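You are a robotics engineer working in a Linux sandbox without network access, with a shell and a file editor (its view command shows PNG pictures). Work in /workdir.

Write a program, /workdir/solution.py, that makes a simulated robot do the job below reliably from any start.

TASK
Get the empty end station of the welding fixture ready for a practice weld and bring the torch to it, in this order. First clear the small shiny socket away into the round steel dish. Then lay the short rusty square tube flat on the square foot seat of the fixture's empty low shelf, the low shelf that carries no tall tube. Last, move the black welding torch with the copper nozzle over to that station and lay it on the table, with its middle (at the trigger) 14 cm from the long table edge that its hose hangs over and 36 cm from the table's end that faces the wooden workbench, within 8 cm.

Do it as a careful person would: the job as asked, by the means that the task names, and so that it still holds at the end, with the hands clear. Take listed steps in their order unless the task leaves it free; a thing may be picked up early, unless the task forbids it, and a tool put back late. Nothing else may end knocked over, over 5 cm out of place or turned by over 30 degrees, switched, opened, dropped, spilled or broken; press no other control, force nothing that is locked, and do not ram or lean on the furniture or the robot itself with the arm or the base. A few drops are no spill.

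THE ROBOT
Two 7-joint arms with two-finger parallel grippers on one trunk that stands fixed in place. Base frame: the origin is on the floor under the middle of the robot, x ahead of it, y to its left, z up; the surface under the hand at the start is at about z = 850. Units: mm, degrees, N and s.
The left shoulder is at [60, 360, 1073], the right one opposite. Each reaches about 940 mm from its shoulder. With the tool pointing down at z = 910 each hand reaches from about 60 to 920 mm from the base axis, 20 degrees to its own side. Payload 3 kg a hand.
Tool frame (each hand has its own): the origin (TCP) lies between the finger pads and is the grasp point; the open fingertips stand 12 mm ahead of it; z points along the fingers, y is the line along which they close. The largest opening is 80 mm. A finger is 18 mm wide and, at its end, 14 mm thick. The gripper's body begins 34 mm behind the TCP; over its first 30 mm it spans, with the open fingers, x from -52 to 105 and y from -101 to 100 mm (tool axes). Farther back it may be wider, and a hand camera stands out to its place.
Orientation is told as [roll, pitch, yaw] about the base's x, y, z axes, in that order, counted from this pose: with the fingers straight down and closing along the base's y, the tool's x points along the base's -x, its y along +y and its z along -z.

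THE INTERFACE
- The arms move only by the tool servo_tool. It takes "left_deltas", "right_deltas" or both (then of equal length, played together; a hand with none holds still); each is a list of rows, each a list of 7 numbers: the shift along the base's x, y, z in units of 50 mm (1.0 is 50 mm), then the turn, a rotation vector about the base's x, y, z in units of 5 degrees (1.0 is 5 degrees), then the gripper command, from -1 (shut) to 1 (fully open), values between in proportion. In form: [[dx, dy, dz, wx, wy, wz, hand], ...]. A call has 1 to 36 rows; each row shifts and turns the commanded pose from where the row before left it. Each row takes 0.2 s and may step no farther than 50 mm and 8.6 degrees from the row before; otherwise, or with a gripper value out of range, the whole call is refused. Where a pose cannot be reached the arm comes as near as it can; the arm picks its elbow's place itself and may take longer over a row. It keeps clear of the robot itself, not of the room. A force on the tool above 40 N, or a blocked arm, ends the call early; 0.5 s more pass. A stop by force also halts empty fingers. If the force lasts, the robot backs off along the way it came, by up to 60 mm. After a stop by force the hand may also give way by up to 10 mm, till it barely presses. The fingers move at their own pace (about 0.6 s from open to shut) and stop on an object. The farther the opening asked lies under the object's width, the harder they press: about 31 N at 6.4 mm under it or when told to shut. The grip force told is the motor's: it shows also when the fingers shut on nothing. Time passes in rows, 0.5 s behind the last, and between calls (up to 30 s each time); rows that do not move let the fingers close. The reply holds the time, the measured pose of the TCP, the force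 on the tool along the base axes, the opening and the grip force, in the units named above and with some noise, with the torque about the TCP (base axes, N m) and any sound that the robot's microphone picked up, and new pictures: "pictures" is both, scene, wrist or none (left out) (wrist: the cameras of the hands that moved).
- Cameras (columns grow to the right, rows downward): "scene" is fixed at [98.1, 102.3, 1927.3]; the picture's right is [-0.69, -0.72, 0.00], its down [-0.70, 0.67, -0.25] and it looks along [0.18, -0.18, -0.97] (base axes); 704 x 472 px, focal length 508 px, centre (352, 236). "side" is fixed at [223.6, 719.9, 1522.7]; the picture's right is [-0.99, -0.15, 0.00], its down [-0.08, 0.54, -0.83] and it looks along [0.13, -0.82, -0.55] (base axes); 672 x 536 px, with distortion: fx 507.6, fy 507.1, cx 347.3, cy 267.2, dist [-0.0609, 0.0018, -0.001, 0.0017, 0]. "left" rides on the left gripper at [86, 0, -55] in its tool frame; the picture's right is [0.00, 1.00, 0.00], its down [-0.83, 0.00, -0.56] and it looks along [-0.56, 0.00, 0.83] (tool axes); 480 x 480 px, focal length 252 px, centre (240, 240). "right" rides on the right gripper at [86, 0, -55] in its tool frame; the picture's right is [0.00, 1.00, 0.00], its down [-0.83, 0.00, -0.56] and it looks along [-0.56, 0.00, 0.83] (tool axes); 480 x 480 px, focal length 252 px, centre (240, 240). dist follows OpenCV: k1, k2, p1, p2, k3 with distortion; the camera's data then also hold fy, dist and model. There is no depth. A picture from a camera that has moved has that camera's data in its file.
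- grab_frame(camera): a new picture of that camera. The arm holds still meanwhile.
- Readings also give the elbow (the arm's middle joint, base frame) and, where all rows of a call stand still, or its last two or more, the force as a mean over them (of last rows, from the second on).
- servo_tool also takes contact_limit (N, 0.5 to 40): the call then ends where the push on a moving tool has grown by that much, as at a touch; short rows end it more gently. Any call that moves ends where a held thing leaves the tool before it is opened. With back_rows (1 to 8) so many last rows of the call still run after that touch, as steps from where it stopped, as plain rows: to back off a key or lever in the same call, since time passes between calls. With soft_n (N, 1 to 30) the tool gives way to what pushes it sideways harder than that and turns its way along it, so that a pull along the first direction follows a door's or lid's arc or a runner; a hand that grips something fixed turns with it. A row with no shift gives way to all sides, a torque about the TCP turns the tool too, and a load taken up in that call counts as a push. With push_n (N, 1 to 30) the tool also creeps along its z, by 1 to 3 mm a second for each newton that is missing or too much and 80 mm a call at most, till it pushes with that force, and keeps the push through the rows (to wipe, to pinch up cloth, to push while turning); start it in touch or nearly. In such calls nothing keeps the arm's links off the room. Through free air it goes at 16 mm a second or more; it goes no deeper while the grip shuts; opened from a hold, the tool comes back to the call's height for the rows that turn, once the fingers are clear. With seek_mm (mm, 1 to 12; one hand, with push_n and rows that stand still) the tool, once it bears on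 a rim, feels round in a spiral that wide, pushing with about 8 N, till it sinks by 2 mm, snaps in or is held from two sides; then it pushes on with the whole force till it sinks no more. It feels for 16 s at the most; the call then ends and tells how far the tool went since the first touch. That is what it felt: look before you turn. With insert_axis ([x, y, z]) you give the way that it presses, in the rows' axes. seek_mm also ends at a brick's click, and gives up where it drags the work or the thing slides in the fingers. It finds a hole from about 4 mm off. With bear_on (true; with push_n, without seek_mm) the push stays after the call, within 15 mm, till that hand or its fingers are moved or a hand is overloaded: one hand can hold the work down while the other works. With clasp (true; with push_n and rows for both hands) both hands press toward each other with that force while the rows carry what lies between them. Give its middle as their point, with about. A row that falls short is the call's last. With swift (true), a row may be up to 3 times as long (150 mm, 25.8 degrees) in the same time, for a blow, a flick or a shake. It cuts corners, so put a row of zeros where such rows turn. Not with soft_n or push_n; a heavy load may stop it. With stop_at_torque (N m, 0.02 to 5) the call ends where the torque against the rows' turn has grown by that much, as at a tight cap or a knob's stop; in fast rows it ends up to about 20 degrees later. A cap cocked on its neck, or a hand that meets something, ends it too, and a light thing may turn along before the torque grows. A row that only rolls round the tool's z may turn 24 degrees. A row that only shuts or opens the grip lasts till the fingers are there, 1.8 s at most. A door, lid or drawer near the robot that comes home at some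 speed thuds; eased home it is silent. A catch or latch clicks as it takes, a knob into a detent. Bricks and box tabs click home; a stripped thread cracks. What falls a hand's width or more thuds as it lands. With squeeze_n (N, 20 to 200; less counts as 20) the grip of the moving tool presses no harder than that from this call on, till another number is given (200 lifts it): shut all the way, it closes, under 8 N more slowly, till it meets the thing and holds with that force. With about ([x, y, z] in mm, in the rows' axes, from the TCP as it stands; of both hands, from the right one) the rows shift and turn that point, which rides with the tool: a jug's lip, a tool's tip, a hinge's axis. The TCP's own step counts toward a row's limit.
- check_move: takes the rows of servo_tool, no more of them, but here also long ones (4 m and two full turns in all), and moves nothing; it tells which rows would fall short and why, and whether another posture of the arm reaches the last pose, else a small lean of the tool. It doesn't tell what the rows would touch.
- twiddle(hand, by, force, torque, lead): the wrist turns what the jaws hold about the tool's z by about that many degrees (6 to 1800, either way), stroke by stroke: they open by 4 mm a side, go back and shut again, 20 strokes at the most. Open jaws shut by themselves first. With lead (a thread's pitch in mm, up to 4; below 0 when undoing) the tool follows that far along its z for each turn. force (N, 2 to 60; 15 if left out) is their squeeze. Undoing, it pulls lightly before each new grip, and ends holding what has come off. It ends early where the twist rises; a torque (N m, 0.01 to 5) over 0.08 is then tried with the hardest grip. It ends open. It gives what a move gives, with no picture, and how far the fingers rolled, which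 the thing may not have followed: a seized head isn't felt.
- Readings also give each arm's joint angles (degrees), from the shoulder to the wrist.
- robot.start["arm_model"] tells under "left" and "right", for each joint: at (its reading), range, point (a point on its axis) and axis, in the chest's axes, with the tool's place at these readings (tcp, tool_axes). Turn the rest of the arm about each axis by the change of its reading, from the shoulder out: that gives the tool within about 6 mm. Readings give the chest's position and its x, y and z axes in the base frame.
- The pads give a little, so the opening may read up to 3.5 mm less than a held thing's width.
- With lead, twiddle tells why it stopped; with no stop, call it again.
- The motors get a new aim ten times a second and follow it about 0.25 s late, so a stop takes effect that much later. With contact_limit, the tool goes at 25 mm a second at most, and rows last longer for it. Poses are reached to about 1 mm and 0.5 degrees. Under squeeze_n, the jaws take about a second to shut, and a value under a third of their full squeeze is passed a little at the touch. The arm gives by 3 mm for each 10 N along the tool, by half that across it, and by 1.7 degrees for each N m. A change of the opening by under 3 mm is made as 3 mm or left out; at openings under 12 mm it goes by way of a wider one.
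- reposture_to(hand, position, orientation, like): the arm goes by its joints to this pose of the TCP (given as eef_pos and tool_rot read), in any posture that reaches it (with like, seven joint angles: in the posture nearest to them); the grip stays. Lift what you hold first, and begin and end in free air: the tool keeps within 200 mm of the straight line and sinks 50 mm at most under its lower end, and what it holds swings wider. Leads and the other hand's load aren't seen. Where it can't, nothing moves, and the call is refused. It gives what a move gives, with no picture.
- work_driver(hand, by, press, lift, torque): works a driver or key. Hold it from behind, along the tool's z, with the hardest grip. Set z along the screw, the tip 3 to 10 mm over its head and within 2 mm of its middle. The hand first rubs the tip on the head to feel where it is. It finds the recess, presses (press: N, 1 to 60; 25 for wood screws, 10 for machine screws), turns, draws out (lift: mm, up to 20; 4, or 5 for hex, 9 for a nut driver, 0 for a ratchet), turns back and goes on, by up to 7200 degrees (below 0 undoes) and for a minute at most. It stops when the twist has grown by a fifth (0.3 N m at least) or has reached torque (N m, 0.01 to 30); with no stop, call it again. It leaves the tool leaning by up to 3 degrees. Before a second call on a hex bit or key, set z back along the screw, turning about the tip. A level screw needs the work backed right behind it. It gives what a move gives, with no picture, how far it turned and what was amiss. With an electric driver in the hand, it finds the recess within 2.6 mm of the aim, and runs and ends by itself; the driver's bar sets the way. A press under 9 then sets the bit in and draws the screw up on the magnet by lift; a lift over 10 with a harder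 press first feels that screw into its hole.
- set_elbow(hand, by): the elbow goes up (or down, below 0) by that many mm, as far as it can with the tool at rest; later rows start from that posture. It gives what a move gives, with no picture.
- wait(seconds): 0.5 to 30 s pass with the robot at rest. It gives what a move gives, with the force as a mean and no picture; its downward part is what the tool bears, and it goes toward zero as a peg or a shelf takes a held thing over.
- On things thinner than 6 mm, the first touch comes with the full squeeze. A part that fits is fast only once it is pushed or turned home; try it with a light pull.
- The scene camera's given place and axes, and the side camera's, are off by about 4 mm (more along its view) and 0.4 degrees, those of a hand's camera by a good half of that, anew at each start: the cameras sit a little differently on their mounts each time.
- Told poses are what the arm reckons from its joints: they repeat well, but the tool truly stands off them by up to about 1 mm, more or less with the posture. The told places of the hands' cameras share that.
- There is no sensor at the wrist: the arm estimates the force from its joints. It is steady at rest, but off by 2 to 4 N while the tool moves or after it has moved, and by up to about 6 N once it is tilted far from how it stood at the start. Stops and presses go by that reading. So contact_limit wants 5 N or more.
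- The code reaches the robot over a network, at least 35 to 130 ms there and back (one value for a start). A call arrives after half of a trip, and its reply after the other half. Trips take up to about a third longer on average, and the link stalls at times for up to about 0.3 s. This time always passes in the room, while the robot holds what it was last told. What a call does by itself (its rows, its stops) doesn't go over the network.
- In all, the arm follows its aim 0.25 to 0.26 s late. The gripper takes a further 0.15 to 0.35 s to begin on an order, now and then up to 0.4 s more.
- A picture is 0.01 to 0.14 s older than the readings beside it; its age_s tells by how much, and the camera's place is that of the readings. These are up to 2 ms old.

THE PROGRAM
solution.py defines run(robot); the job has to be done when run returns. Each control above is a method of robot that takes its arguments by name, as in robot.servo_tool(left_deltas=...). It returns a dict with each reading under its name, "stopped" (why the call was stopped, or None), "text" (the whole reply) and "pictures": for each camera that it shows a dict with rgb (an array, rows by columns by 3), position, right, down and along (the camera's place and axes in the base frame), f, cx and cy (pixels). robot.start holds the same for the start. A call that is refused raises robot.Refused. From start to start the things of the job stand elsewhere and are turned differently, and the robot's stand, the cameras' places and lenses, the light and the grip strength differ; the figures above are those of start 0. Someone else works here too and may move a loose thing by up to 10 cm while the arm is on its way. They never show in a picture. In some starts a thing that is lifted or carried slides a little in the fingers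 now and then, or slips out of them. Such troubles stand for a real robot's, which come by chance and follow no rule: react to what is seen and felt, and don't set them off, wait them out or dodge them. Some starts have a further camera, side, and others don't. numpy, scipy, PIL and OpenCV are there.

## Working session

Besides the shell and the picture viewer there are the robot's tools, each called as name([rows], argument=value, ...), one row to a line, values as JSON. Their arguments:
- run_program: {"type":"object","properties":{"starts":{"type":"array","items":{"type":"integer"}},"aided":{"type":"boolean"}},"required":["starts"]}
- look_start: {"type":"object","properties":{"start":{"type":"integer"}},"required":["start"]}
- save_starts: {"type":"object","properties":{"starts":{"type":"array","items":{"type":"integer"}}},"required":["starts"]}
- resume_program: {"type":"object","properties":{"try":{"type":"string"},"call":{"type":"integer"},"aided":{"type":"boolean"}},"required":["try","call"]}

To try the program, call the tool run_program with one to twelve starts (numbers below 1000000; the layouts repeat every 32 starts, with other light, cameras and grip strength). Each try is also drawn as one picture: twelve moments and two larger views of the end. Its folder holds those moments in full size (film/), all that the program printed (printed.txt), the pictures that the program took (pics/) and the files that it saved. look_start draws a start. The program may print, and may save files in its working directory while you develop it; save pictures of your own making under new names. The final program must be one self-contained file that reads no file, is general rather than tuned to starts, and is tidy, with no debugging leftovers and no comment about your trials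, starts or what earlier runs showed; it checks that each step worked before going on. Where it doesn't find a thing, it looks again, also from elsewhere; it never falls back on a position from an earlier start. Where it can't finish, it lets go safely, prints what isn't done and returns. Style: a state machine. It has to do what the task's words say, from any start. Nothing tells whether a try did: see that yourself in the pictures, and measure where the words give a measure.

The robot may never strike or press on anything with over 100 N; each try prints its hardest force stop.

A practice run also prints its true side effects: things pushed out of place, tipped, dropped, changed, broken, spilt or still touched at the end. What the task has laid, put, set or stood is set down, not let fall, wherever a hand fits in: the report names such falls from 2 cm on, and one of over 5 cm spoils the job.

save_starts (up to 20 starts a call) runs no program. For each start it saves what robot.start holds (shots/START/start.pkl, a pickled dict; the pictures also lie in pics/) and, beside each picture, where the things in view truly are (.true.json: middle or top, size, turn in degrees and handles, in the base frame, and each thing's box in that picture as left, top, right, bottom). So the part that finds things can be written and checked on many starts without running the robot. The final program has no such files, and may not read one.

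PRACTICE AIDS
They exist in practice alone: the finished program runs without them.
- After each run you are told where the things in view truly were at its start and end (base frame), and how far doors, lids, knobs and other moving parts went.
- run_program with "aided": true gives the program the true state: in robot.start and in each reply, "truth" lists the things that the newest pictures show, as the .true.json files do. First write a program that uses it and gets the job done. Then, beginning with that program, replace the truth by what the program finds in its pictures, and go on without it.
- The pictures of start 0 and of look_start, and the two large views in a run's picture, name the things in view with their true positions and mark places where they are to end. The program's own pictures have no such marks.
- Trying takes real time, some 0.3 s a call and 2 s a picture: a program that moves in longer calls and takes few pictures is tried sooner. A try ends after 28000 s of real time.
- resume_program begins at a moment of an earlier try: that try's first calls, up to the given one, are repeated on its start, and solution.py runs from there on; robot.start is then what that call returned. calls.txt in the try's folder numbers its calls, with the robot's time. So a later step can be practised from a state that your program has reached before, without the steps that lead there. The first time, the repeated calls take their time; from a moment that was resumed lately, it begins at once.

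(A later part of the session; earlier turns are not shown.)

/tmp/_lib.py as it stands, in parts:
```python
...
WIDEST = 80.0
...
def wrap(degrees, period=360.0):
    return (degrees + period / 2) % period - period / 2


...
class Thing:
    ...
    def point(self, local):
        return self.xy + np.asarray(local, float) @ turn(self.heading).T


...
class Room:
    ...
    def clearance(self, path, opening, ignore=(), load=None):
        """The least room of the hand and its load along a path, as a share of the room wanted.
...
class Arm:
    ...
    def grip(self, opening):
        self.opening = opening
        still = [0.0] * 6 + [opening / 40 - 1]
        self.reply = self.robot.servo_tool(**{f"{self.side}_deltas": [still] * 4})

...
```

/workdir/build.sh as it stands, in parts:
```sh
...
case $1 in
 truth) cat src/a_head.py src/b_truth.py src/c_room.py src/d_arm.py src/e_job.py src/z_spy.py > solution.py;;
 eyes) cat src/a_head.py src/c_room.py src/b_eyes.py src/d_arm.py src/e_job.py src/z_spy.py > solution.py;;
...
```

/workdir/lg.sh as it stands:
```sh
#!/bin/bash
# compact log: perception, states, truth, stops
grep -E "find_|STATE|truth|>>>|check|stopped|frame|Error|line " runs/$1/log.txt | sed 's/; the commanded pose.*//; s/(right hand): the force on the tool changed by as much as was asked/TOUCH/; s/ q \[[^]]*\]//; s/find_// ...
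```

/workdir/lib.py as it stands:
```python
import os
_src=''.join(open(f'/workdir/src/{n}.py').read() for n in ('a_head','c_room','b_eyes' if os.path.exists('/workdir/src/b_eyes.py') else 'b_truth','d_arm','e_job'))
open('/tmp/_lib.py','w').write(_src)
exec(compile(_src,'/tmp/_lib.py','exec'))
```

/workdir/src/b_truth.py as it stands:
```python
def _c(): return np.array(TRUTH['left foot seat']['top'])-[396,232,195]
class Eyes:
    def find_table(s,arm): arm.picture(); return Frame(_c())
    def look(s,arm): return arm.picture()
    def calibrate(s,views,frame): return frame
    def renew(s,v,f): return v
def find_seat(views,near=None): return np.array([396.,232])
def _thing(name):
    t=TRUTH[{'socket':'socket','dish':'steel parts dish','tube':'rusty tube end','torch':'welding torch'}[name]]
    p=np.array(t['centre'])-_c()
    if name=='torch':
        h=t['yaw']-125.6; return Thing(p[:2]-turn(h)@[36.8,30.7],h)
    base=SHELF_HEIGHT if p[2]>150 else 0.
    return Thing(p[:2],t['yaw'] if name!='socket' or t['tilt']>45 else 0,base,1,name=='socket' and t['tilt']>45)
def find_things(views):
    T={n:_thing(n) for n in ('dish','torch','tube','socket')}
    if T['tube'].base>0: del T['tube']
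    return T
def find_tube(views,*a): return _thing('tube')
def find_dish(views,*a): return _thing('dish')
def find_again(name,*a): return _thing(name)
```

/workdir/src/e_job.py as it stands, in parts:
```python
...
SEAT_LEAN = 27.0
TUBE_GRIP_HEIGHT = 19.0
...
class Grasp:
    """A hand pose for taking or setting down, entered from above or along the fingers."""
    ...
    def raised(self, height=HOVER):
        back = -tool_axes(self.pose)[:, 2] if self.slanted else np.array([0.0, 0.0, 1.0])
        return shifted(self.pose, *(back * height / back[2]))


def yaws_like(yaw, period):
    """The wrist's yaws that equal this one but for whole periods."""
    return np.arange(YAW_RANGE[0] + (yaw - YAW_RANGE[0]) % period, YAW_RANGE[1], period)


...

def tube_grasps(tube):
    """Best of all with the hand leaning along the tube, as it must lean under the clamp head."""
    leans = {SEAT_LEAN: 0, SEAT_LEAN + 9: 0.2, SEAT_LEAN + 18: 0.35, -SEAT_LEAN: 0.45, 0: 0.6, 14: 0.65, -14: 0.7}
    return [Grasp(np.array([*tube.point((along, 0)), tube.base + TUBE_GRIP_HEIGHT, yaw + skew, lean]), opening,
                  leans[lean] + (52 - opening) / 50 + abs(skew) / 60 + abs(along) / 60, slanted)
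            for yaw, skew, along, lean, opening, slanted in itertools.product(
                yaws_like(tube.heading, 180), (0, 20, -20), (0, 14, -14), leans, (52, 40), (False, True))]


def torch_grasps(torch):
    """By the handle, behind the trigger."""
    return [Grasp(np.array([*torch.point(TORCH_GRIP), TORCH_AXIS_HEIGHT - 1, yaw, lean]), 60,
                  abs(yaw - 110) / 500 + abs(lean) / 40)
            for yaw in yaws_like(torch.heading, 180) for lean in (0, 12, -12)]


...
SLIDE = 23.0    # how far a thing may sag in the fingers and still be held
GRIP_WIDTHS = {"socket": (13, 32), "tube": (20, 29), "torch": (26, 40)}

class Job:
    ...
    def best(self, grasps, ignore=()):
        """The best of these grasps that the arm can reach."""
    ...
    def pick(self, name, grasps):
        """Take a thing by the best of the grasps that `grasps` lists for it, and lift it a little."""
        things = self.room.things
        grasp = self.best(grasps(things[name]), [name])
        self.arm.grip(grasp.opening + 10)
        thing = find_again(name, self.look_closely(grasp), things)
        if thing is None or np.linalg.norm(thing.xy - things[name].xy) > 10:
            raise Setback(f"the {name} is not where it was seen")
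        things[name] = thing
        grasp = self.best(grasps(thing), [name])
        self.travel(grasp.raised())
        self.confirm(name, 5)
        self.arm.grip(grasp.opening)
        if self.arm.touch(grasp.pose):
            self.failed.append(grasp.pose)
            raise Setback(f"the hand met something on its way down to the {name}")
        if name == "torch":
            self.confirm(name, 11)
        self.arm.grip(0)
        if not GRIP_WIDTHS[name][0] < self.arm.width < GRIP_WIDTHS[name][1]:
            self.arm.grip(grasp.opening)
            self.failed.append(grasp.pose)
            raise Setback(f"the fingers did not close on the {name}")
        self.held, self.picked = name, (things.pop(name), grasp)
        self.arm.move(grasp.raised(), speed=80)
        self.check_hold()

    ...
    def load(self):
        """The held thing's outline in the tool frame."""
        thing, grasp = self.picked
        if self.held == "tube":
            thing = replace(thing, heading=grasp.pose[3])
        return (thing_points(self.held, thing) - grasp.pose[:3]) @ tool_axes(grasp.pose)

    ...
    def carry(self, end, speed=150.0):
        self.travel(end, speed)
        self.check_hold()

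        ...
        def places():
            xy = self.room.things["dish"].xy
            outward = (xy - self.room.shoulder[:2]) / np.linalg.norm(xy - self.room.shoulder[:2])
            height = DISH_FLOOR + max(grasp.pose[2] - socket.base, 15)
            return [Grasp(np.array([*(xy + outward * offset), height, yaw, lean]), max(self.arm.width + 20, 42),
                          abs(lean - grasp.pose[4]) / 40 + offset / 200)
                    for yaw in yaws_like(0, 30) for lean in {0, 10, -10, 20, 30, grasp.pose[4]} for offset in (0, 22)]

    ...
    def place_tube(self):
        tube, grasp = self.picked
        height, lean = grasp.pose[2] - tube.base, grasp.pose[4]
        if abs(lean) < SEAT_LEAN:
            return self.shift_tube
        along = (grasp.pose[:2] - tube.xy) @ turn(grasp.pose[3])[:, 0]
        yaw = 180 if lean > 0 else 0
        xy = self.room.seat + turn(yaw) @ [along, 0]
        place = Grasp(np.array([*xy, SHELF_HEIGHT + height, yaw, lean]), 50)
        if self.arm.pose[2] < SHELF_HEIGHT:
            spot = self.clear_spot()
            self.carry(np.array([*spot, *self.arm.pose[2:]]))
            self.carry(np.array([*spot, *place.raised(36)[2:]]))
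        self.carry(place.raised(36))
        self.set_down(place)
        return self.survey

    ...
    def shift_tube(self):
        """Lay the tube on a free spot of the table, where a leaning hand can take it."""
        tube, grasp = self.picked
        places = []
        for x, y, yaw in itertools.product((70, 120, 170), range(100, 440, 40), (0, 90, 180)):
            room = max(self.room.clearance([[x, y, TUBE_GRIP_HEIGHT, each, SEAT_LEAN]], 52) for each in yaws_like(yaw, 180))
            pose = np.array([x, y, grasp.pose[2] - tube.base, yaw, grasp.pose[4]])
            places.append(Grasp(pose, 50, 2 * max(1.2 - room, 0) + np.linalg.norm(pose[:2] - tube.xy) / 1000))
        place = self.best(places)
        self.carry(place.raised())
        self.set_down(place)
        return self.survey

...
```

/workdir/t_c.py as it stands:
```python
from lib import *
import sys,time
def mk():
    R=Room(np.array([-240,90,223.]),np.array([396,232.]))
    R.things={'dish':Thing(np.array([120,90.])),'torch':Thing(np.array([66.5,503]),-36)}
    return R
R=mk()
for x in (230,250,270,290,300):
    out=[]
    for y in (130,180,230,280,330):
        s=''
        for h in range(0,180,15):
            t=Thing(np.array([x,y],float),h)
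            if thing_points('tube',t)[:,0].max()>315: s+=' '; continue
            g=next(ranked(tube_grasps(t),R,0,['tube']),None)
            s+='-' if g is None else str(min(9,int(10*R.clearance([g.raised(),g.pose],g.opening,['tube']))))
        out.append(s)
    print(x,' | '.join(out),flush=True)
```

run_program(starts=[96,97,99,101,104,107], aided=true)

```text
start 96: the program ran to its end; ended at 229 s after 125 calls; force stops 0; side effects: none; picture: runs/014_start96/film.png
truly, at the start (base frame, mm): socket middle [294.0, -136.0, 864.0], turned 19.0 degrees; steel parts dish middle [350.0, -258.0, 871.0], turned 24.0 degrees; rusty tube end middle [363.0, -46.0, 863.0], turned 51.0 degrees; left foot seat top [646.0, -118.0, 1045.0], turned 90.0 degrees; welding torch middle [350.0, 130.0, 868.0], turned 77.0 degrees; welding table rear corner top [385.0, -140.0, 850.0], turned 90.0 degrees; middle clamp bar middle [686.0, 162.0, 1182.0], turned to 0.0 degrees (shut -1.0, open 82.0); welding fixture middle [663.0, 152.0, 1156.0], turned 90.0 degrees; mitred upright middle [646.0, 419.0, 1299.0], turned -90.0 degrees; middle clamp lever middle [822.0, 162.0, 1168.0], turned to -0.0 degrees (shut 0.0, open 58.0); gas nozzle middle [484.0, 8.0, 872.0], turned 77.0 degrees; foot plate middle [641.0, 426.0, 1048.0], turned 90.0 degrees; torch trigger middle [321.0, 154.0, 867.0], slid to -0.0 (shut 0.0, open 5.0)
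truly, at the end (base frame, mm): socket middle [294.0, -136.0, 864.0], turned 19.0 degrees; steel parts dish middle [350.0, -258.0, 871.0], turned 24.0 degrees; rusty tube end middle [646.0, -117.0, 1058.0], turned 180.0 degrees; left foot seat top [646.0, -118.0, 1045.0], turned 90.0 degrees; welding torch middle [350.0, 130.0, 868.0], turned 77.0 degrees; welding table rear corner top [385.0, -140.0, 850.0], turned 90.0 degrees; gas nozzle middle [484.0, 8.0, 872.0], turned 77.0 degrees; torch trigger middle [321.0, 154.0, 867.0], slid to -0.0 (shut 0.0, open 5.0); knurled table bolt middle [625.0, -25.0, 862.0], turned 90.0 degrees; welding fixture middle [663.0, 152.0, 1156.0], turned 90.0 degrees; mitred upright middle [646.0, 419.0, 1299.0], turned -90.0 degrees; middle clamp bar middle [686.0, 162.0, 1182.0], turned to -0.0 degrees (shut -1.0, open 82.0); knurled table bolt middle [725.0, -75.0, 862.0], turned 90.0 degrees; foot plate middle [641.0, 426.0, 1048.0], turned 90.0 degrees
truly, parts that move: middle clamp bar turns from -1 (shut) to 82 (open) degrees: 0 at the start, 0 to 0 on the way, -0 at the end; middle clamp lever turns from 0 (shut) to 58 (open) degrees: -0 at the start, -0 to -0 on the way, -0 at the end; torch trigger slides from 0 (shut) to 5 (open) mm: -0 at the start, -0 to -0 on the way, -0 at the end
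dropped at 265
place_tube: odd
Done.

start 97: the program ran to its end; ended at 209 s after 121 calls; force stops 0; side effects: none; picture: runs/014_start97/film.png
truly, at the start (base frame, mm): socket middle [535.0, 35.0, 864.0], turned 34.0 degrees; steel parts dish middle [428.0, -223.0, 871.0], turned -135.0 degrees; rusty tube end middle [424.0, -55.0, 863.0], turned -48.0 degrees; left foot seat top [696.0, -68.0, 1045.0], turned 90.0 degrees; welding torch middle [413.0, 204.0, 868.0], turned 90.0 degrees; welding table rear corner top [435.0, -90.0, 850.0], turned 90.0 degrees; left push clamp lever middle [729.0, -136.0, 1336.0], turned to 98.0 degrees (shut 0.0, open 98.0); left clamp bar middle [737.0, -112.0, 1381.0], turned to 0.0 degrees (shut -1.0, open 82.0); middle clamp bar middle [736.0, 212.0, 1182.0], turned to 0.0 degrees (shut -1.0, open 82.0); welding fixture middle [713.0, 202.0, 1156.0], turned 90.0 degrees; mitred upright middle [696.0, 469.0, 1299.0], turned -90.0 degrees; middle clamp lever middle [872.0, 212.0, 1168.0], turned to -0.0 degrees (shut 0.0, open 58.0); torch trigger middle [380.0, 221.0, 867.0], slid to -0.0 (shut 0.0, open 5.0); gas nozzle middle [571.0, 114.0, 872.0], turned 90.0 degrees
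truly, at the end (base frame, mm): socket middle [535.0, 35.0, 864.0], turned 34.0 degrees; steel parts dish middle [428.0, -223.0, 871.0], turned -135.0 degrees; rusty tube end middle [694.0, -68.0, 1058.0], turned -180.0 degrees; left foot seat top [696.0, -68.0, 1045.0], turned 90.0 degrees; welding torch middle [413.0, 204.0, 868.0], turned 90.0 degrees; welding table rear corner top [435.0, -90.0, 850.0], turned 90.0 degrees; gas nozzle middle [571.0, 114.0, 872.0], turned 90.0 degrees; knurled table bolt middle [675.0, 25.0, 862.0], turned 90.0 degrees; welding fixture middle [713.0, 202.0, 1156.0], turned 90.0 degrees; torch trigger middle [380.0, 221.0, 867.0], slid to -0.0 (shut 0.0, open 5.0); left push clamp lever middle [729.0, -136.0, 1336.0], turned to 98.0 degrees (shut 0.0, open 98.0); middle clamp bar middle [736.0, 212.0, 1182.0], turned to -0.0 degrees (shut -1.0, open 82.0); mitred upright middle [696.0, 469.0, 1299.0], turned -90.0 degrees; left clamp bar middle [737.0, -112.0, 1381.0], turned to -0.0 degrees (shut -1.0, open 82.0); knurled table bolt middle [775.0, -25.0, 862.0], turned 90.0 degrees
truly, parts that move: left push clamp lever turns from 0 (shut) to 98 (open) degrees: 98 at the start, 98 to 98 on the way, 98 at the end; left clamp bar turns from -1 (shut) to 82 (open) degrees: 0 at the start, 0 to 0 on the way, -0 at the end; middle clamp bar turns from -1 (shut) to 82 (open) degrees: 0 at the start, 0 to 0 on the way, -0 at the end; middle clamp lever turns from 0 (shut) to 58 (open) degrees: -0 at the start, -0 to -0 on the way, -0 at the end; torch trigger slides from 0 (shut) to 5 (open) mm: -0 at the start, -0 to -0 on the way, -0 at the end
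dropped at 245
place_tube: odd
Done.

start 99: the program ran to its end; ended at 215 s after 123 calls; force stops 0; side effects: none; picture: runs/014_start99/film.png
truly, at the start (base frame, mm): socket middle [513.0, 36.0, 864.0], turned 28.0 degrees; steel parts dish middle [448.0, -240.0, 871.0], turned 4.0 degrees; rusty tube end middle [329.0, -75.0, 863.0], turned 158.0 degrees; left foot seat top [696.0, -68.0, 1045.0], turned 90.0 degrees; welding torch middle [413.0, 204.0, 868.0], turned 90.0 degrees; welding table rear corner top [435.0, -90.0, 850.0], turned 90.0 degrees; middle clamp bar middle [736.0, 212.0, 1182.0], turned to 0.0 degrees (shut -1.0, open 82.0); mitred upright middle [696.0, 469.0, 1299.0], turned -90.0 degrees; left clamp lever middle [721.0, -246.0, 1381.0], turned to -0.0 degrees (shut 0.0, open 58.0); welding fixture middle [713.0, 202.0, 1156.0], turned 90.0 degrees; left clamp bar middle [737.0, -112.0, 1381.0], turned to 0.0 degrees (shut -1.0, open 82.0); foot plate middle [691.0, 476.0, 1048.0], turned 90.0 degrees; middle clamp lever middle [872.0, 212.0, 1168.0], turned to -0.0 degrees (shut 0.0, open 58.0); knurled table bolt middle [675.0, 325.0, 862.0], turned 90.0 degrees; gas nozzle middle [571.0, 115.0, 872.0], turned 90.0 degrees; knurled table bolt middle [775.0, 375.0, 862.0], turned 90.0 degrees
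truly, at the end (base frame, mm): socket middle [513.0, 36.0, 864.0], turned 28.0 degrees; steel parts dish middle [448.0, -240.0, 871.0], turned 4.0 degrees; rusty tube end middle [694.0, -67.0, 1058.0], turned 0.0 degrees; left foot seat top [696.0, -68.0, 1045.0], turned 90.0 degrees; welding torch middle [413.0, 204.0, 868.0], turned 90.0 degrees; welding table rear corner top [435.0, -90.0, 850.0], turned 90.0 degrees; gas nozzle middle [571.0, 115.0, 872.0], turned 90.0 degrees; knurled table bolt middle [675.0, 25.0, 862.0], turned 90.0 degrees; welding fixture middle [713.0, 202.0, 1156.0], turned 90.0 degrees; torch trigger middle [380.0, 221.0, 867.0], slid to -0.0 (shut 0.0, open 5.0); middle clamp bar middle [736.0, 212.0, 1182.0], turned to -0.0 degrees (shut -1.0, open 82.0); mitred upright middle [696.0, 469.0, 1299.0], turned -90.0 degrees; left clamp bar middle [737.0, -112.0, 1381.0], turned to -0.0 degrees (shut -1.0, open 82.0); knurled table bolt middle [775.0, -25.0, 862.0], turned 90.0 degrees; left clamp lever middle [721.0, -246.0, 1381.0], turned to 0.0 degrees (shut 0.0, open 58.0)
truly, parts that move: middle clamp bar turns from -1 (shut) to 82 (open) degrees: 0 at the start, 0 to 0 on the way, -0 at the end; left clamp lever turns from 0 (shut) to 58 (open) degrees: -0 at the start, -0 to -0 on the way, 0 at the end; left clamp bar turns from -1 (shut) to 82 (open) degrees: 0 at the start, 0 to 0 on the way, -0 at the end; middle clamp lever turns from 0 (shut) to 58 (open) degrees: -0 at the start, -0 to -0 on the way, -0 at the end; torch trigger slides from 0 (shut) to 5 (open) mm: -0 at the start, -0 to -0 on the way, -0 at the end
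dropped at 245
place_tube: odd
Done.

start 101: the program ran to its end; ended at 248 s after 153 calls; force stops 0; side effects: none; picture: runs/014_start101/film.png
truly, at the start (base frame, mm): socket middle [551.0, -31.0, 864.0], turned -63.0 degrees; steel parts dish middle [515.0, -269.0, 871.0], turned -100.0 degrees; rusty tube end middle [509.0, -95.0, 863.0], turned -75.0 degrees; left foot seat top [746.0, -118.0, 1045.0], turned 90.0 degrees; welding torch middle [463.0, 154.0, 868.0], turned 90.0 degrees; welding table rear corner top [485.0, -140.0, 850.0], turned 90.0 degrees; left push clamp plunger middle [739.0, -170.0, 1336.0], slid to 12.1 (shut -1.0, open 14.0); left push clamp lever middle [779.0, -186.0, 1336.0], turned to 98.0 degrees (shut 0.0, open 98.0); left clamp lever middle [771.0, -297.0, 1381.0], turned to -0.0 degrees (shut 0.0, open 58.0); left clamp bar middle [787.0, -162.0, 1381.0], turned to 0.0 degrees (shut -1.0, open 82.0); middle clamp bar middle [786.0, 162.0, 1182.0], turned to 0.0 degrees (shut -1.0, open 82.0); mitred upright middle [746.0, 419.0, 1299.0], turned -90.0 degrees; welding fixture middle [763.0, 152.0, 1156.0], turned 90.0 degrees; torch trigger middle [430.0, 171.0, 867.0], slid to -0.0 (shut 0.0, open 5.0); right clamp bar middle [787.0, 460.0, 1387.0], turned to 0.0 degrees (shut -1.0, open 82.0); foot plate middle [741.0, 426.0, 1048.0], turned 90.0 degrees
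truly, at the end (base frame, mm): socket middle [551.0, -31.0, 864.0], turned -63.0 degrees; steel parts dish middle [515.0, -269.0, 871.0], turned -100.0 degrees; rusty tube end middle [744.0, -117.0, 1058.0], turned 0.0 degrees; left foot seat top [746.0, -118.0, 1045.0], turned 90.0 degrees; welding torch middle [463.0, 154.0, 868.0], turned 90.0 degrees; welding table rear corner top [485.0, -140.0, 850.0], turned 90.0 degrees; gas nozzle middle [621.0, 64.0, 872.0], turned 90.0 degrees; knurled table bolt middle [725.0, -25.0, 862.0], turned 90.0 degrees; left push clamp plunger middle [739.0, -170.0, 1336.0], slid to 12.1 (shut -1.0, open 14.0); welding fixture middle [763.0, 152.0, 1156.0], turned 90.0 degrees; torch trigger middle [430.0, 171.0, 867.0], slid to -0.0 (shut 0.0, open 5.0); left push clamp lever middle [779.0, -186.0, 1336.0], turned to 98.0 degrees (shut 0.0, open 98.0); middle clamp bar middle [786.0, 162.0, 1182.0], turned to -0.0 degrees (shut -1.0, open 82.0); left clamp bar middle [787.0, -162.0, 1381.0], turned to -0.0 degrees (shut -1.0, open 82.0); knurled table bolt middle [825.0, -75.0, 862.0], turned 90.0 degrees; left clamp lever middle [771.0, -297.0, 1381.0], turned to 0.0 degrees (shut 0.0, open 58.0)
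truly, parts that move: left push clamp plunger slides from -1 (shut) to 14 (open) mm: 12.1 at the start, 12.1 to 12.1 on the way, 12.1 at the end; left push clamp lever turns from 0 (shut) to 98 (open) degrees: 98 at the start, 98 to 98 on the way, 98 at the end; left clamp lever turns from 0 (shut) to 58 (open) degrees: -0 at the start, -0 to -0 on the way, 0 at the end; left clamp bar turns from -1 (shut) to 82 (open) degrees: 0 at the start, 0 to 0 on the way, -0 at the end; middle clamp bar turns from -1 (shut) to 82 (open) degrees: 0 at the start, 0 to 0 on the way, -0 at the end; torch trigger slides from 0 (shut) to 5 (open) mm: -0 at the start, -0 to -0 on the way, -0 at the end; right clamp bar turns from -1 (shut) to 82 (open) degrees: 0 at the start, 0 to 0 on the way, 0 at the end; middle clamp lever turns from 0 (shut) to 58 (open) degrees: -0 at the start, -0 to -0 on the way, -0 at the end
pick_tube: the tube is no longer where it was
dropped at 255
place_tube: odd
Done.

start 104: the program ran to its end; ended at 448 s after 275 calls; force stops 0; side effects: none; picture: runs/014_start104/film.png
truly, at the start (base frame, mm): socket middle [367.0, -126.0, 864.0], turned 48.0 degrees; steel parts dish middle [458.0, -263.0, 871.0], turned -38.0 degrees; rusty tube end middle [558.0, -74.0, 863.0], turned 35.0 degrees; left foot seat top [746.0, -118.0, 1045.0], turned 90.0 degrees; welding torch middle [463.0, 154.0, 868.0], turned 90.0 degrees; welding table rear corner top [485.0, -140.0, 850.0], turned 90.0 degrees; middle clamp bar middle [786.0, 162.0, 1182.0], turned to 0.0 degrees (shut -1.0, open 82.0); left clamp lever middle [771.0, -297.0, 1381.0], turned to -0.0 degrees (shut 0.0, open 58.0); mitred upright middle [746.0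, 419.0, 1299.0], turned -90.0 degrees; left push clamp lever middle [779.0, -186.0, 1336.0], turned to 98.0 degrees (shut 0.0, open 98.0); welding fixture middle [763.0, 152.0, 1156.0], turned 90.0 degrees; left clamp bar middle [787.0, -162.0, 1381.0], turned to 0.0 degrees (shut -1.0, open 82.0); middle clamp lever middle [922.0, 162.0, 1168.0], turned to -0.0 degrees (shut 0.0, open 58.0); foot plate middle [741.0, 426.0, 1048.0], turned 90.0 degrees; knurled table bolt middle [725.0, 275.0, 862.0], turned 90.0 degrees; gas nozzle middle [621.0, 64.0, 872.0], turned 90.0 degrees
truly, at the end (base frame, mm): socket middle [367.0, -126.0, 864.0], turned 48.0 degrees; steel parts dish middle [458.0, -263.0, 871.0], turned -38.0 degrees; rusty tube end middle [632.0, -222.0, 863.0], turned -83.0 degrees; left foot seat top [746.0, -118.0, 1045.0], turned 90.0 degrees; welding torch middle [463.0, 154.0, 868.0], turned 90.0 degrees; welding table rear corner top [485.0, -140.0, 850.0], turned 90.0 degrees; gas nozzle middle [621.0, 64.0, 872.0], turned 90.0 degrees; knurled table bolt middle [725.0, -25.0, 862.0], turned 90.0 degrees; welding fixture middle [763.0, 152.0, 1156.0], turned 90.0 degrees; torch trigger middle [430.0, 171.0, 867.0], slid to -0.0 (shut 0.0, open 5.0); left push clamp lever middle [779.0, -186.0, 1336.0], turned to 98.0 degrees (shut 0.0, open 98.0); middle clamp bar middle [786.0, 162.0, 1182.0], turned to -0.0 degrees (shut -1.0, open 82.0); left clamp bar middle [787.0, -162.0, 1381.0], turned to -0.0 degrees (shut -1.0, open 82.0); knurled table bolt middle [825.0, -75.0, 862.0], turned 90.0 degrees; left clamp lever middle [771.0, -297.0, 1381.0], turned to 0.0 degrees (shut 0.0, open 58.0)
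truly, parts that move: middle clamp bar turns from -1 (shut) to 82 (open) degrees: 0 at the start, 0 to 0 on the way, -0 at the end; left clamp lever turns from 0 (shut) to 58 (open) degrees: -0 at the start, -0 to -0 on the way, 0 at the end; left push clamp lever turns from 0 (shut) to 98 (open) degrees: 98 at the start, 98 to 98 on the way, 98 at the end; left clamp bar turns from -1 (shut) to 82 (open) degrees: 0 at the start, 0 to 0 on the way, -0 at the end; middle clamp lever turns from 0 (shut) to 58 (open) degrees: -0 at the start, -0 to -0 on the way, -0 at the end; torch trigger slides from 0 (shut) to 5 (open) mm: -0 at the start, -0 to -0 on the way, -0 at the end
place_tube: the move was stopped (stopped in row 6 (right hand): the held thing left the tool; the commanded pose is now the measured one)
dropped at 275
place_tube: odd
pick_tube: there is no room for the hand
pick_tube: there is no room for the hand
pick_tube: there is no room for the hand
pick_tube: there is no room for the hand
pick_tube: there is no room for the hand
pick_tube: there is no room for the hand
pick_tube: there is no room for the hand
pick_tube: there is no room for the hand
pick_tube: there is no room for the hand
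pick_tube: there is no room for the hand
too many times in the state pick_tube
Not done: the tube is not seen on the seat.

start 107: the program ran to its end; ended at 228 s after 124 calls; force stops 0; side effects: none; picture: runs/014_start107/film.png
truly, at the start (base frame, mm): socket middle [506.0, -82.0, 864.0], turned -156.0 degrees; steel parts dish middle [396.0, -348.0, 871.0], turned -48.0 degrees; rusty tube end middle [456.0, -156.0, 863.0], turned -40.0 degrees; left foot seat top [696.0, -218.0, 1045.0], turned 90.0 degrees; welding torch middle [413.0, 54.0, 868.0], turned 90.0 degrees; welding table rear corner top [435.0, -240.0, 850.0], turned 90.0 degrees; middle clamp bar middle [736.0, 62.0, 1182.0], turned to 0.0 degrees (shut -1.0, open 82.0); welding fixture middle [713.0, 52.0, 1156.0], turned 90.0 degrees; mitred upright middle [696.0, 319.0, 1299.0], turned -90.0 degrees; left clamp lever middle [721.0, -397.0, 1381.0], turned to -0.0 degrees (shut 0.0, open 58.0); middle clamp lever middle [872.0, 62.0, 1168.0], turned to -0.0 degrees (shut 0.0, open 58.0); left push clamp lever middle [729.0, -286.0, 1336.0], turned to 98.0 degrees (shut 0.0, open 98.0); left clamp bar middle [737.0, -262.0, 1381.0], turned to 0.0 degrees (shut -1.0, open 82.0); foot plate middle [691.0, 326.0, 1048.0], turned 90.0 degrees; gas nozzle middle [571.0, -36.0, 872.0], turned 90.0 degrees; knurled table bolt middle [675.0, 175.0, 862.0], turned 90.0 degrees
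truly, at the end (base frame, mm): socket middle [506.0, -82.0, 864.0], turned -156.0 degrees; steel parts dish middle [396.0, -348.0, 871.0], turned -48.0 degrees; rusty tube end middle [696.0, -217.0, 1058.0], turned 0.0 degrees; left foot seat top [696.0, -218.0, 1045.0], turned 90.0 degrees; welding torch middle [413.0, 54.0, 868.0], turned 90.0 degrees; welding table rear corner top [435.0, -240.0, 850.0], turned 90.0 degrees; gas nozzle middle [571.0, -36.0, 872.0], turned 90.0 degrees; knurled table bolt middle [675.0, -125.0, 862.0], turned 90.0 degrees; welding fixture middle [713.0, 52.0, 1156.0], turned 90.0 degrees; torch trigger middle [380.0, 71.0, 867.0], slid to -0.0 (shut 0.0, open 5.0); left push clamp lever middle [729.0, -286.0, 1336.0], turned to 98.0 degrees (shut 0.0, open 98.0); middle clamp bar middle [736.0, 62.0, 1182.0], turned to -0.0 degrees (shut -1.0, open 82.0); left clamp bar middle [737.0, -262.0, 1381.0], turned to -0.0 degrees (shut -1.0, open 82.0); knurled table bolt middle [775.0, -175.0, 862.0], turned 90.0 degrees; left clamp lever middle [721.0, -397.0, 1381.0], turned to 0.0 degrees (shut 0.0, open 58.0)
truly, parts that move: middle clamp bar turns from -1 (shut) to 82 (open) degrees: 0 at the start, 0 to 0 on the way, -0 at the end; left clamp lever turns from 0 (shut) to 58 (open) degrees: -0 at the start, -0 to -0 on the way, 0 at the end; middle clamp lever turns from 0 (shut) to 58 (open) degrees: -0 at the start, -0 to -0 on the way, -0 at the end; left push clamp lever turns from 0 (shut) to 98 (open) degrees: 98 at the start, 98 to 98 on the way, 98 at the end; left clamp bar turns from -1 (shut) to 82 (open) degrees: 0 at the start, 0 to 0 on the way, -0 at the end; torch trigger slides from 0 (shut) to 5 (open) mm: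 -0 at the start, -0 to -0 on the way, -0 at the end
dropped at 215
place_tube: odd
Done.
```

```bash
cd /workdir && for d in runs/014_*; do echo $d; ./lg.sh ${d#runs/} 100 | grep -B1 -A40 ">>> place_tube: odd" | grep -E "tube|tu " | head -12; done
```

```text
runs/014_start101
 truth tu [249.0, 233.0, 13.0] 0.0 0
>>> place_tube: odd
 tube 6 ([249.3, 233.5], 0.0, 0.0, '0.56')
STATE pick_tube
 tube 2 ([249.8, 233.0], 0.0, 0.0, '0.49')
 tube 1 ([248.7, 232.8], 0.0, 0.0, '0.26')
 truth tu [247.0, 232.0, 13.0] 21.0 0
 truth tu [247.0, 232.0, 54.0] 21.0 0
STATE place_tube
 truth tu [163.0, 232.0, 53.0] 21.0 0
 truth tu [163.0, 233.0, 242.0] 0.0 0
 truth tu [393.0, 233.0, 243.0] 0.0 0
runs/014_start104
 truth tu [284.0, 128.0, 15.0] -83.0 10
>>> place_tube: odd
 truth tu [282.0, 128.0, 13.0] -82.0 3
 tube 6 ([281.4, 128.0], 96.0, 0.0, '0.50')
STATE pick_tube
>>> pick_tube: there is no room for the hand
 tube 6 ([281.3, 127.8], 96.0, 0.0, '0.50')
STATE pick_tube
>>> pick_tube: there is no room for the hand
 tube 6 ([281.2, 127.8], 96.0, 0.0, '0.48')
STATE pick_tube
>>> pick_tube: there is no room for the hand
runs/014_start107
 truth tu [202.0, 233.0, 13.0] 0.0 0
>>> place_tube: odd
 tube 6 ([202.4, 232.8], 0.0, 0.0, '0.53')
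STATE pick_tube
 tube 2 ([201.4, 232.7], 0.0, 0.0, '0.61')
 tube 1 ([201.5, 232.5], 0.0, 0.0, '0.63')
 truth tu [202.0, 232.0, 13.0] 20.0 0
 truth tu [181.0, 226.0, 55.0] 19.0 1
STATE place_tube
 truth tu [167.0, 233.0, 55.0] 19.0 1
 truth tu [167.0, 233.0, 245.0] 0.0 0
 truth tu [397.0, 233.0, 245.0] 0.0 0
runs/014_start96
 truth tu [219.0, 238.0, 13.0] 166.0 0
>>> place_tube: odd
 tube 6 ([219.1, 238.0], 164.0, 0.0, '0.47')
STATE pick_tube
 tube 2 ([218.8, 237.9], 166.0, 0.0, '0.58')
 tube 1 ([219.0, 238.2], 166.0, 0.0, '0.59')
 truth tu [198.0, 244.0, 57.0] 166.0 0
STATE place_tube
 truth tu [166.0, 232.0, 56.0] 166.0 0
 truth tu [166.0, 233.0, 245.0] 180.0 0
 truth tu [397.0, 233.0, 245.0] -180.0 0
 truth tu [397.0, 233.0, 235.0] -180.0 1
runs/014_start97
 truth tu [225.0, 236.0, 13.0] 180.0 0
>>> place_tube: odd
 tube 6 ([225.7, 236.0], 0.0, 0.0, '0.49')
STATE pick_tube
 tube 2 ([226.3, 236.2], 0.0, 0.0, '0.58')
 tube 1 ([226.6, 236.3], 0.0, 0.0, '0.28')
 truth tu [226.0, 237.0, 55.0] -180.0 1
STATE place_tube
 truth tu [165.0, 232.0, 54.0] -180.0 0
 truth tu [165.0, 233.0, 244.0] -180.0 0
 truth tu [395.0, 233.0, 243.0] 180.0 1
 truth tu [395.0, 233.0, 233.0] -180.0 1
runs/014_start99
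 truth tu [237.0, 233.0, 13.0] 0.0 0
>>> place_tube: odd
 tube 6 ([237.5, 233.6], 0.0, 0.0, '0.47')
STATE pick_tube
 tube 2 ([238.2, 234.7], 0.0, 0.0, '0.59')
 tube 1 ([237.8, 234.8], 0.0, 0.0, '0.28')
 truth tu [236.0, 233.0, 55.0] 0.0 0
STATE place_tube
 truth tu [165.0, 233.0, 55.0] 0.0 0
 truth tu [164.0, 233.0, 244.0] 0.0 0
 truth tu [394.0, 233.0, 243.0] 0.0 0
 truth tu [395.0, 233.0, 234.0] 0.0 0
```

```bash
cd /workdir && python - <<'E'
p='src/e_job.py'; s=open(p).read()
old=s[s.index('def tube_grasps'):s.index('def torch_grasps')]
new='''def tube_grasps(tube):
    """Best by its sides, with the hand leaning as it must under the clamp head; at a pinch by its ends."""
    leans = {SEAT_LEAN: 0, SEAT_LEAN + 9: 0.2, SEAT_LEAN + 18: 0.35, -SEAT_LEAN: 0.45, 0: 0.6, 14: 0.65, -14: 0.7}
    ways = [(skew, along, opening, abs(skew) / 60 + abs(along) / 60 + (52 - opening) / 50)
            for skew, along, opening in itertools.product((0, 20, -20), (0, 14, -14), (52, 40))]
    ways.append((90, 0, WIDEST, 1.3))
    return [Grasp(np.array([*tube.point((along, 0)), tube.base + TUBE_GRIP_HEIGHT, yaw, lean]), opening,
                  penalty + leans[lean], slanted)
            for (skew, along, opening, penalty), lean, slanted in itertools.product(ways, leans, (False, True))
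            for yaw in yaws_like(tube.heading + skew, 180)]


'''
s=s.replace(old,new)
s=s.replace('''GRIP_WIDTHS = {"socket": (13, 32), "tube": (20, 29), "torch": (26, 40)}''','''GRIP_WIDTHS = {"socket": [(13, 32)], "tube": [(20, 29), (64, 74)], "torch": [(26, 40)]}''')
s=s.replace('''        if not GRIP_WIDTHS[name][0] < self.arm.width < GRIP_WIDTHS[name][1]:''','''        if not any(least < self.arm.width < most for least, most in GRIP_WIDTHS[name]):''')
s=s.replace("self.arm.grip(grasp.opening + 10)","self.arm.grip(min(grasp.opening + 10, WIDEST))")
s=s.replace('''        self.held, self.picked = name, (things.pop(name), grasp)
''','''        if name == "tube":    # the fingers have squared it up
            thing.heading -= wrap(thing.heading - grasp.pose[3], 90)
        self.held, self.picked = name, (things.pop(name), grasp)
''')
s=s.replace('''        if self.held == "tube":
            thing = replace(thing, heading=grasp.pose[3])
''','')
s=s.replace('''        if abs(lean) < SEAT_LEAN:
''','''        if abs(lean) < SEAT_LEAN or grasp.opening == WIDEST:
''')
old=s[s.index('        for x, y, yaw in itertools.product((70, 120, 170)'):s.index('        place = self.best(places)\n        self.carry(place.raised())')]
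new='''        for x, y, yaw in itertools.product((70, 120, 170), range(100, 440, 40), (0, 90, 180)):
            next_yaws = yaws_like(tube.heading + yaw - grasp.pose[3], 180)
            room = max(self.room.clearance([[x, y, TUBE_GRIP_HEIGHT, each, SEAT_LEAN]], 52) for each in next_yaws)
            pose = np.array([x, y, grasp.pose[2] - tube.base, yaw, grasp.pose[4]])
            penalty = 2 * max(1.2 - room, 0) + np.linalg.norm(pose[:2] - tube.xy) / 1000
            places.append(Grasp(pose, max(grasp.opening, 50), penalty))
'''
s=s.replace(old,new)
open(p,'w').write(s)
E
sed -i 's/for x in (230,250,270,290,300)/for x in (270,282,292,300)/; s/for y in (130,180,230,280,330)/for y in (50,130,180,230,280,330,400)/; s/s+=.-. if g is None else str(min(9,int(10\*R.clearance(\[g.raised(),g.pose\],g.opening,\[.tube.\]))))/s+="-" if g is None else "E" if g.opening==80 else str(min(9,int(10*R.clearance([g.raised(),g.pose],g.opening,["tube"]))))/; s/if thing_points(.tube.,t)\[:,0\].max()>315/if thing_points("tube",t)[:,0].max()>340/' t_c.py; timeout 560 python t_c.py
```

```text
270 999998427679 | 79776EEE2845 | 69434E145599 | 999734E79999 | 99995EE89999 | 687674399998 | -353E42EE443
282 999994EE3569 | 68976EEE2539 | 69333EEE3799 | 99953EEE6999 | 99962EE26999 | 68746EEE2999 | -22--EEE1441
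292 99795EEE2358 | 69951EEE-489 | 89552-EE1599 | 9993--E-1599 | 9993--E-2599 | 67951-E-1368 | ------E--331
300 68741-EEE114 | 6461--E--169 | 8921--E--164 | 9961--E--169 | 996---E--169 | 6451--E--167 | -1----E--132
```

```bash
cd /workdir && ls && cat build.sh && cat odd3.py && wc -l src/*
```

```text
boxes.py
build.sh
cover.py
data.py
dev.py
fix.py
hand.py
lg.sh
lib.py
margins.py
odd.py
odd2.py
odd3.py
pics
res.py
runs
shots
solution.py
src
start0
summ.py
summ2.py
t_a.py
t_b.py
t_c.py
t_find.py
t_hand.py
t_prof.py
t_table.py
t_torch.py
t_v.py
v
#!/bin/bash
# build.sh truth|eyes|final
cd /workdir
case $1 in
 truth) cat src/a_head.py src/b_truth.py src/c_room.py src/d_arm.py src/e_job.py src/z_spy.py > solution.py;;
 eyes) cat src/a_head.py src/c_room.py src/b_eyes.py src/d_arm.py src/e_job.py src/z_spy.py > solution.py;;
 final) cat src/a_head.py src/c_room.py src/b_eyes.py src/d_arm.py src/e_job.py > solution.py;;
esac
# dev: skip the socket, drop the tube on the way to the shelf, go on till it lies on the seat
_ip=Job.in_place; Job.in_place=lambda self,name: name!='tube' or _ip(self,name)
_carry=Job.carry; _N=[0]
def _odd(self,end,speed=150.0):
    if not _N[0] and end[0]>350:
        _N[0]=1
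        d=self.room.things['dish'].xy; x=XS[int(d[0]+d[1])//3%len(XS)]
        p=np.array([x-45,*end[1:]]); self.arm.move(p)
        rows=self.arm.rows([shifted(p,x=k) for k in (10,25,45,65,85,95)])
        for r in rows[1:]: r[6]=0.2
        self.arm.opening=48; self.arm.reply=self.robot.servo_tool(right_deltas=rows); self.held=None; _b.print('dropped at',x)
        raise Setback('odd')
    return _carry(self,end,speed)
Job.carry=_odd
XS=[215,230,245,255,265,275]
  127 src/a_head.py
  371 src/b_eyes.py
   21 src/b_truth.py
  161 src/c_room.py
  100 src/d_arm.py
  488 src/e_job.py
   53 src/t1.py
   21 src/t2.py
   50 src/z_spy.py
 1392 total
```

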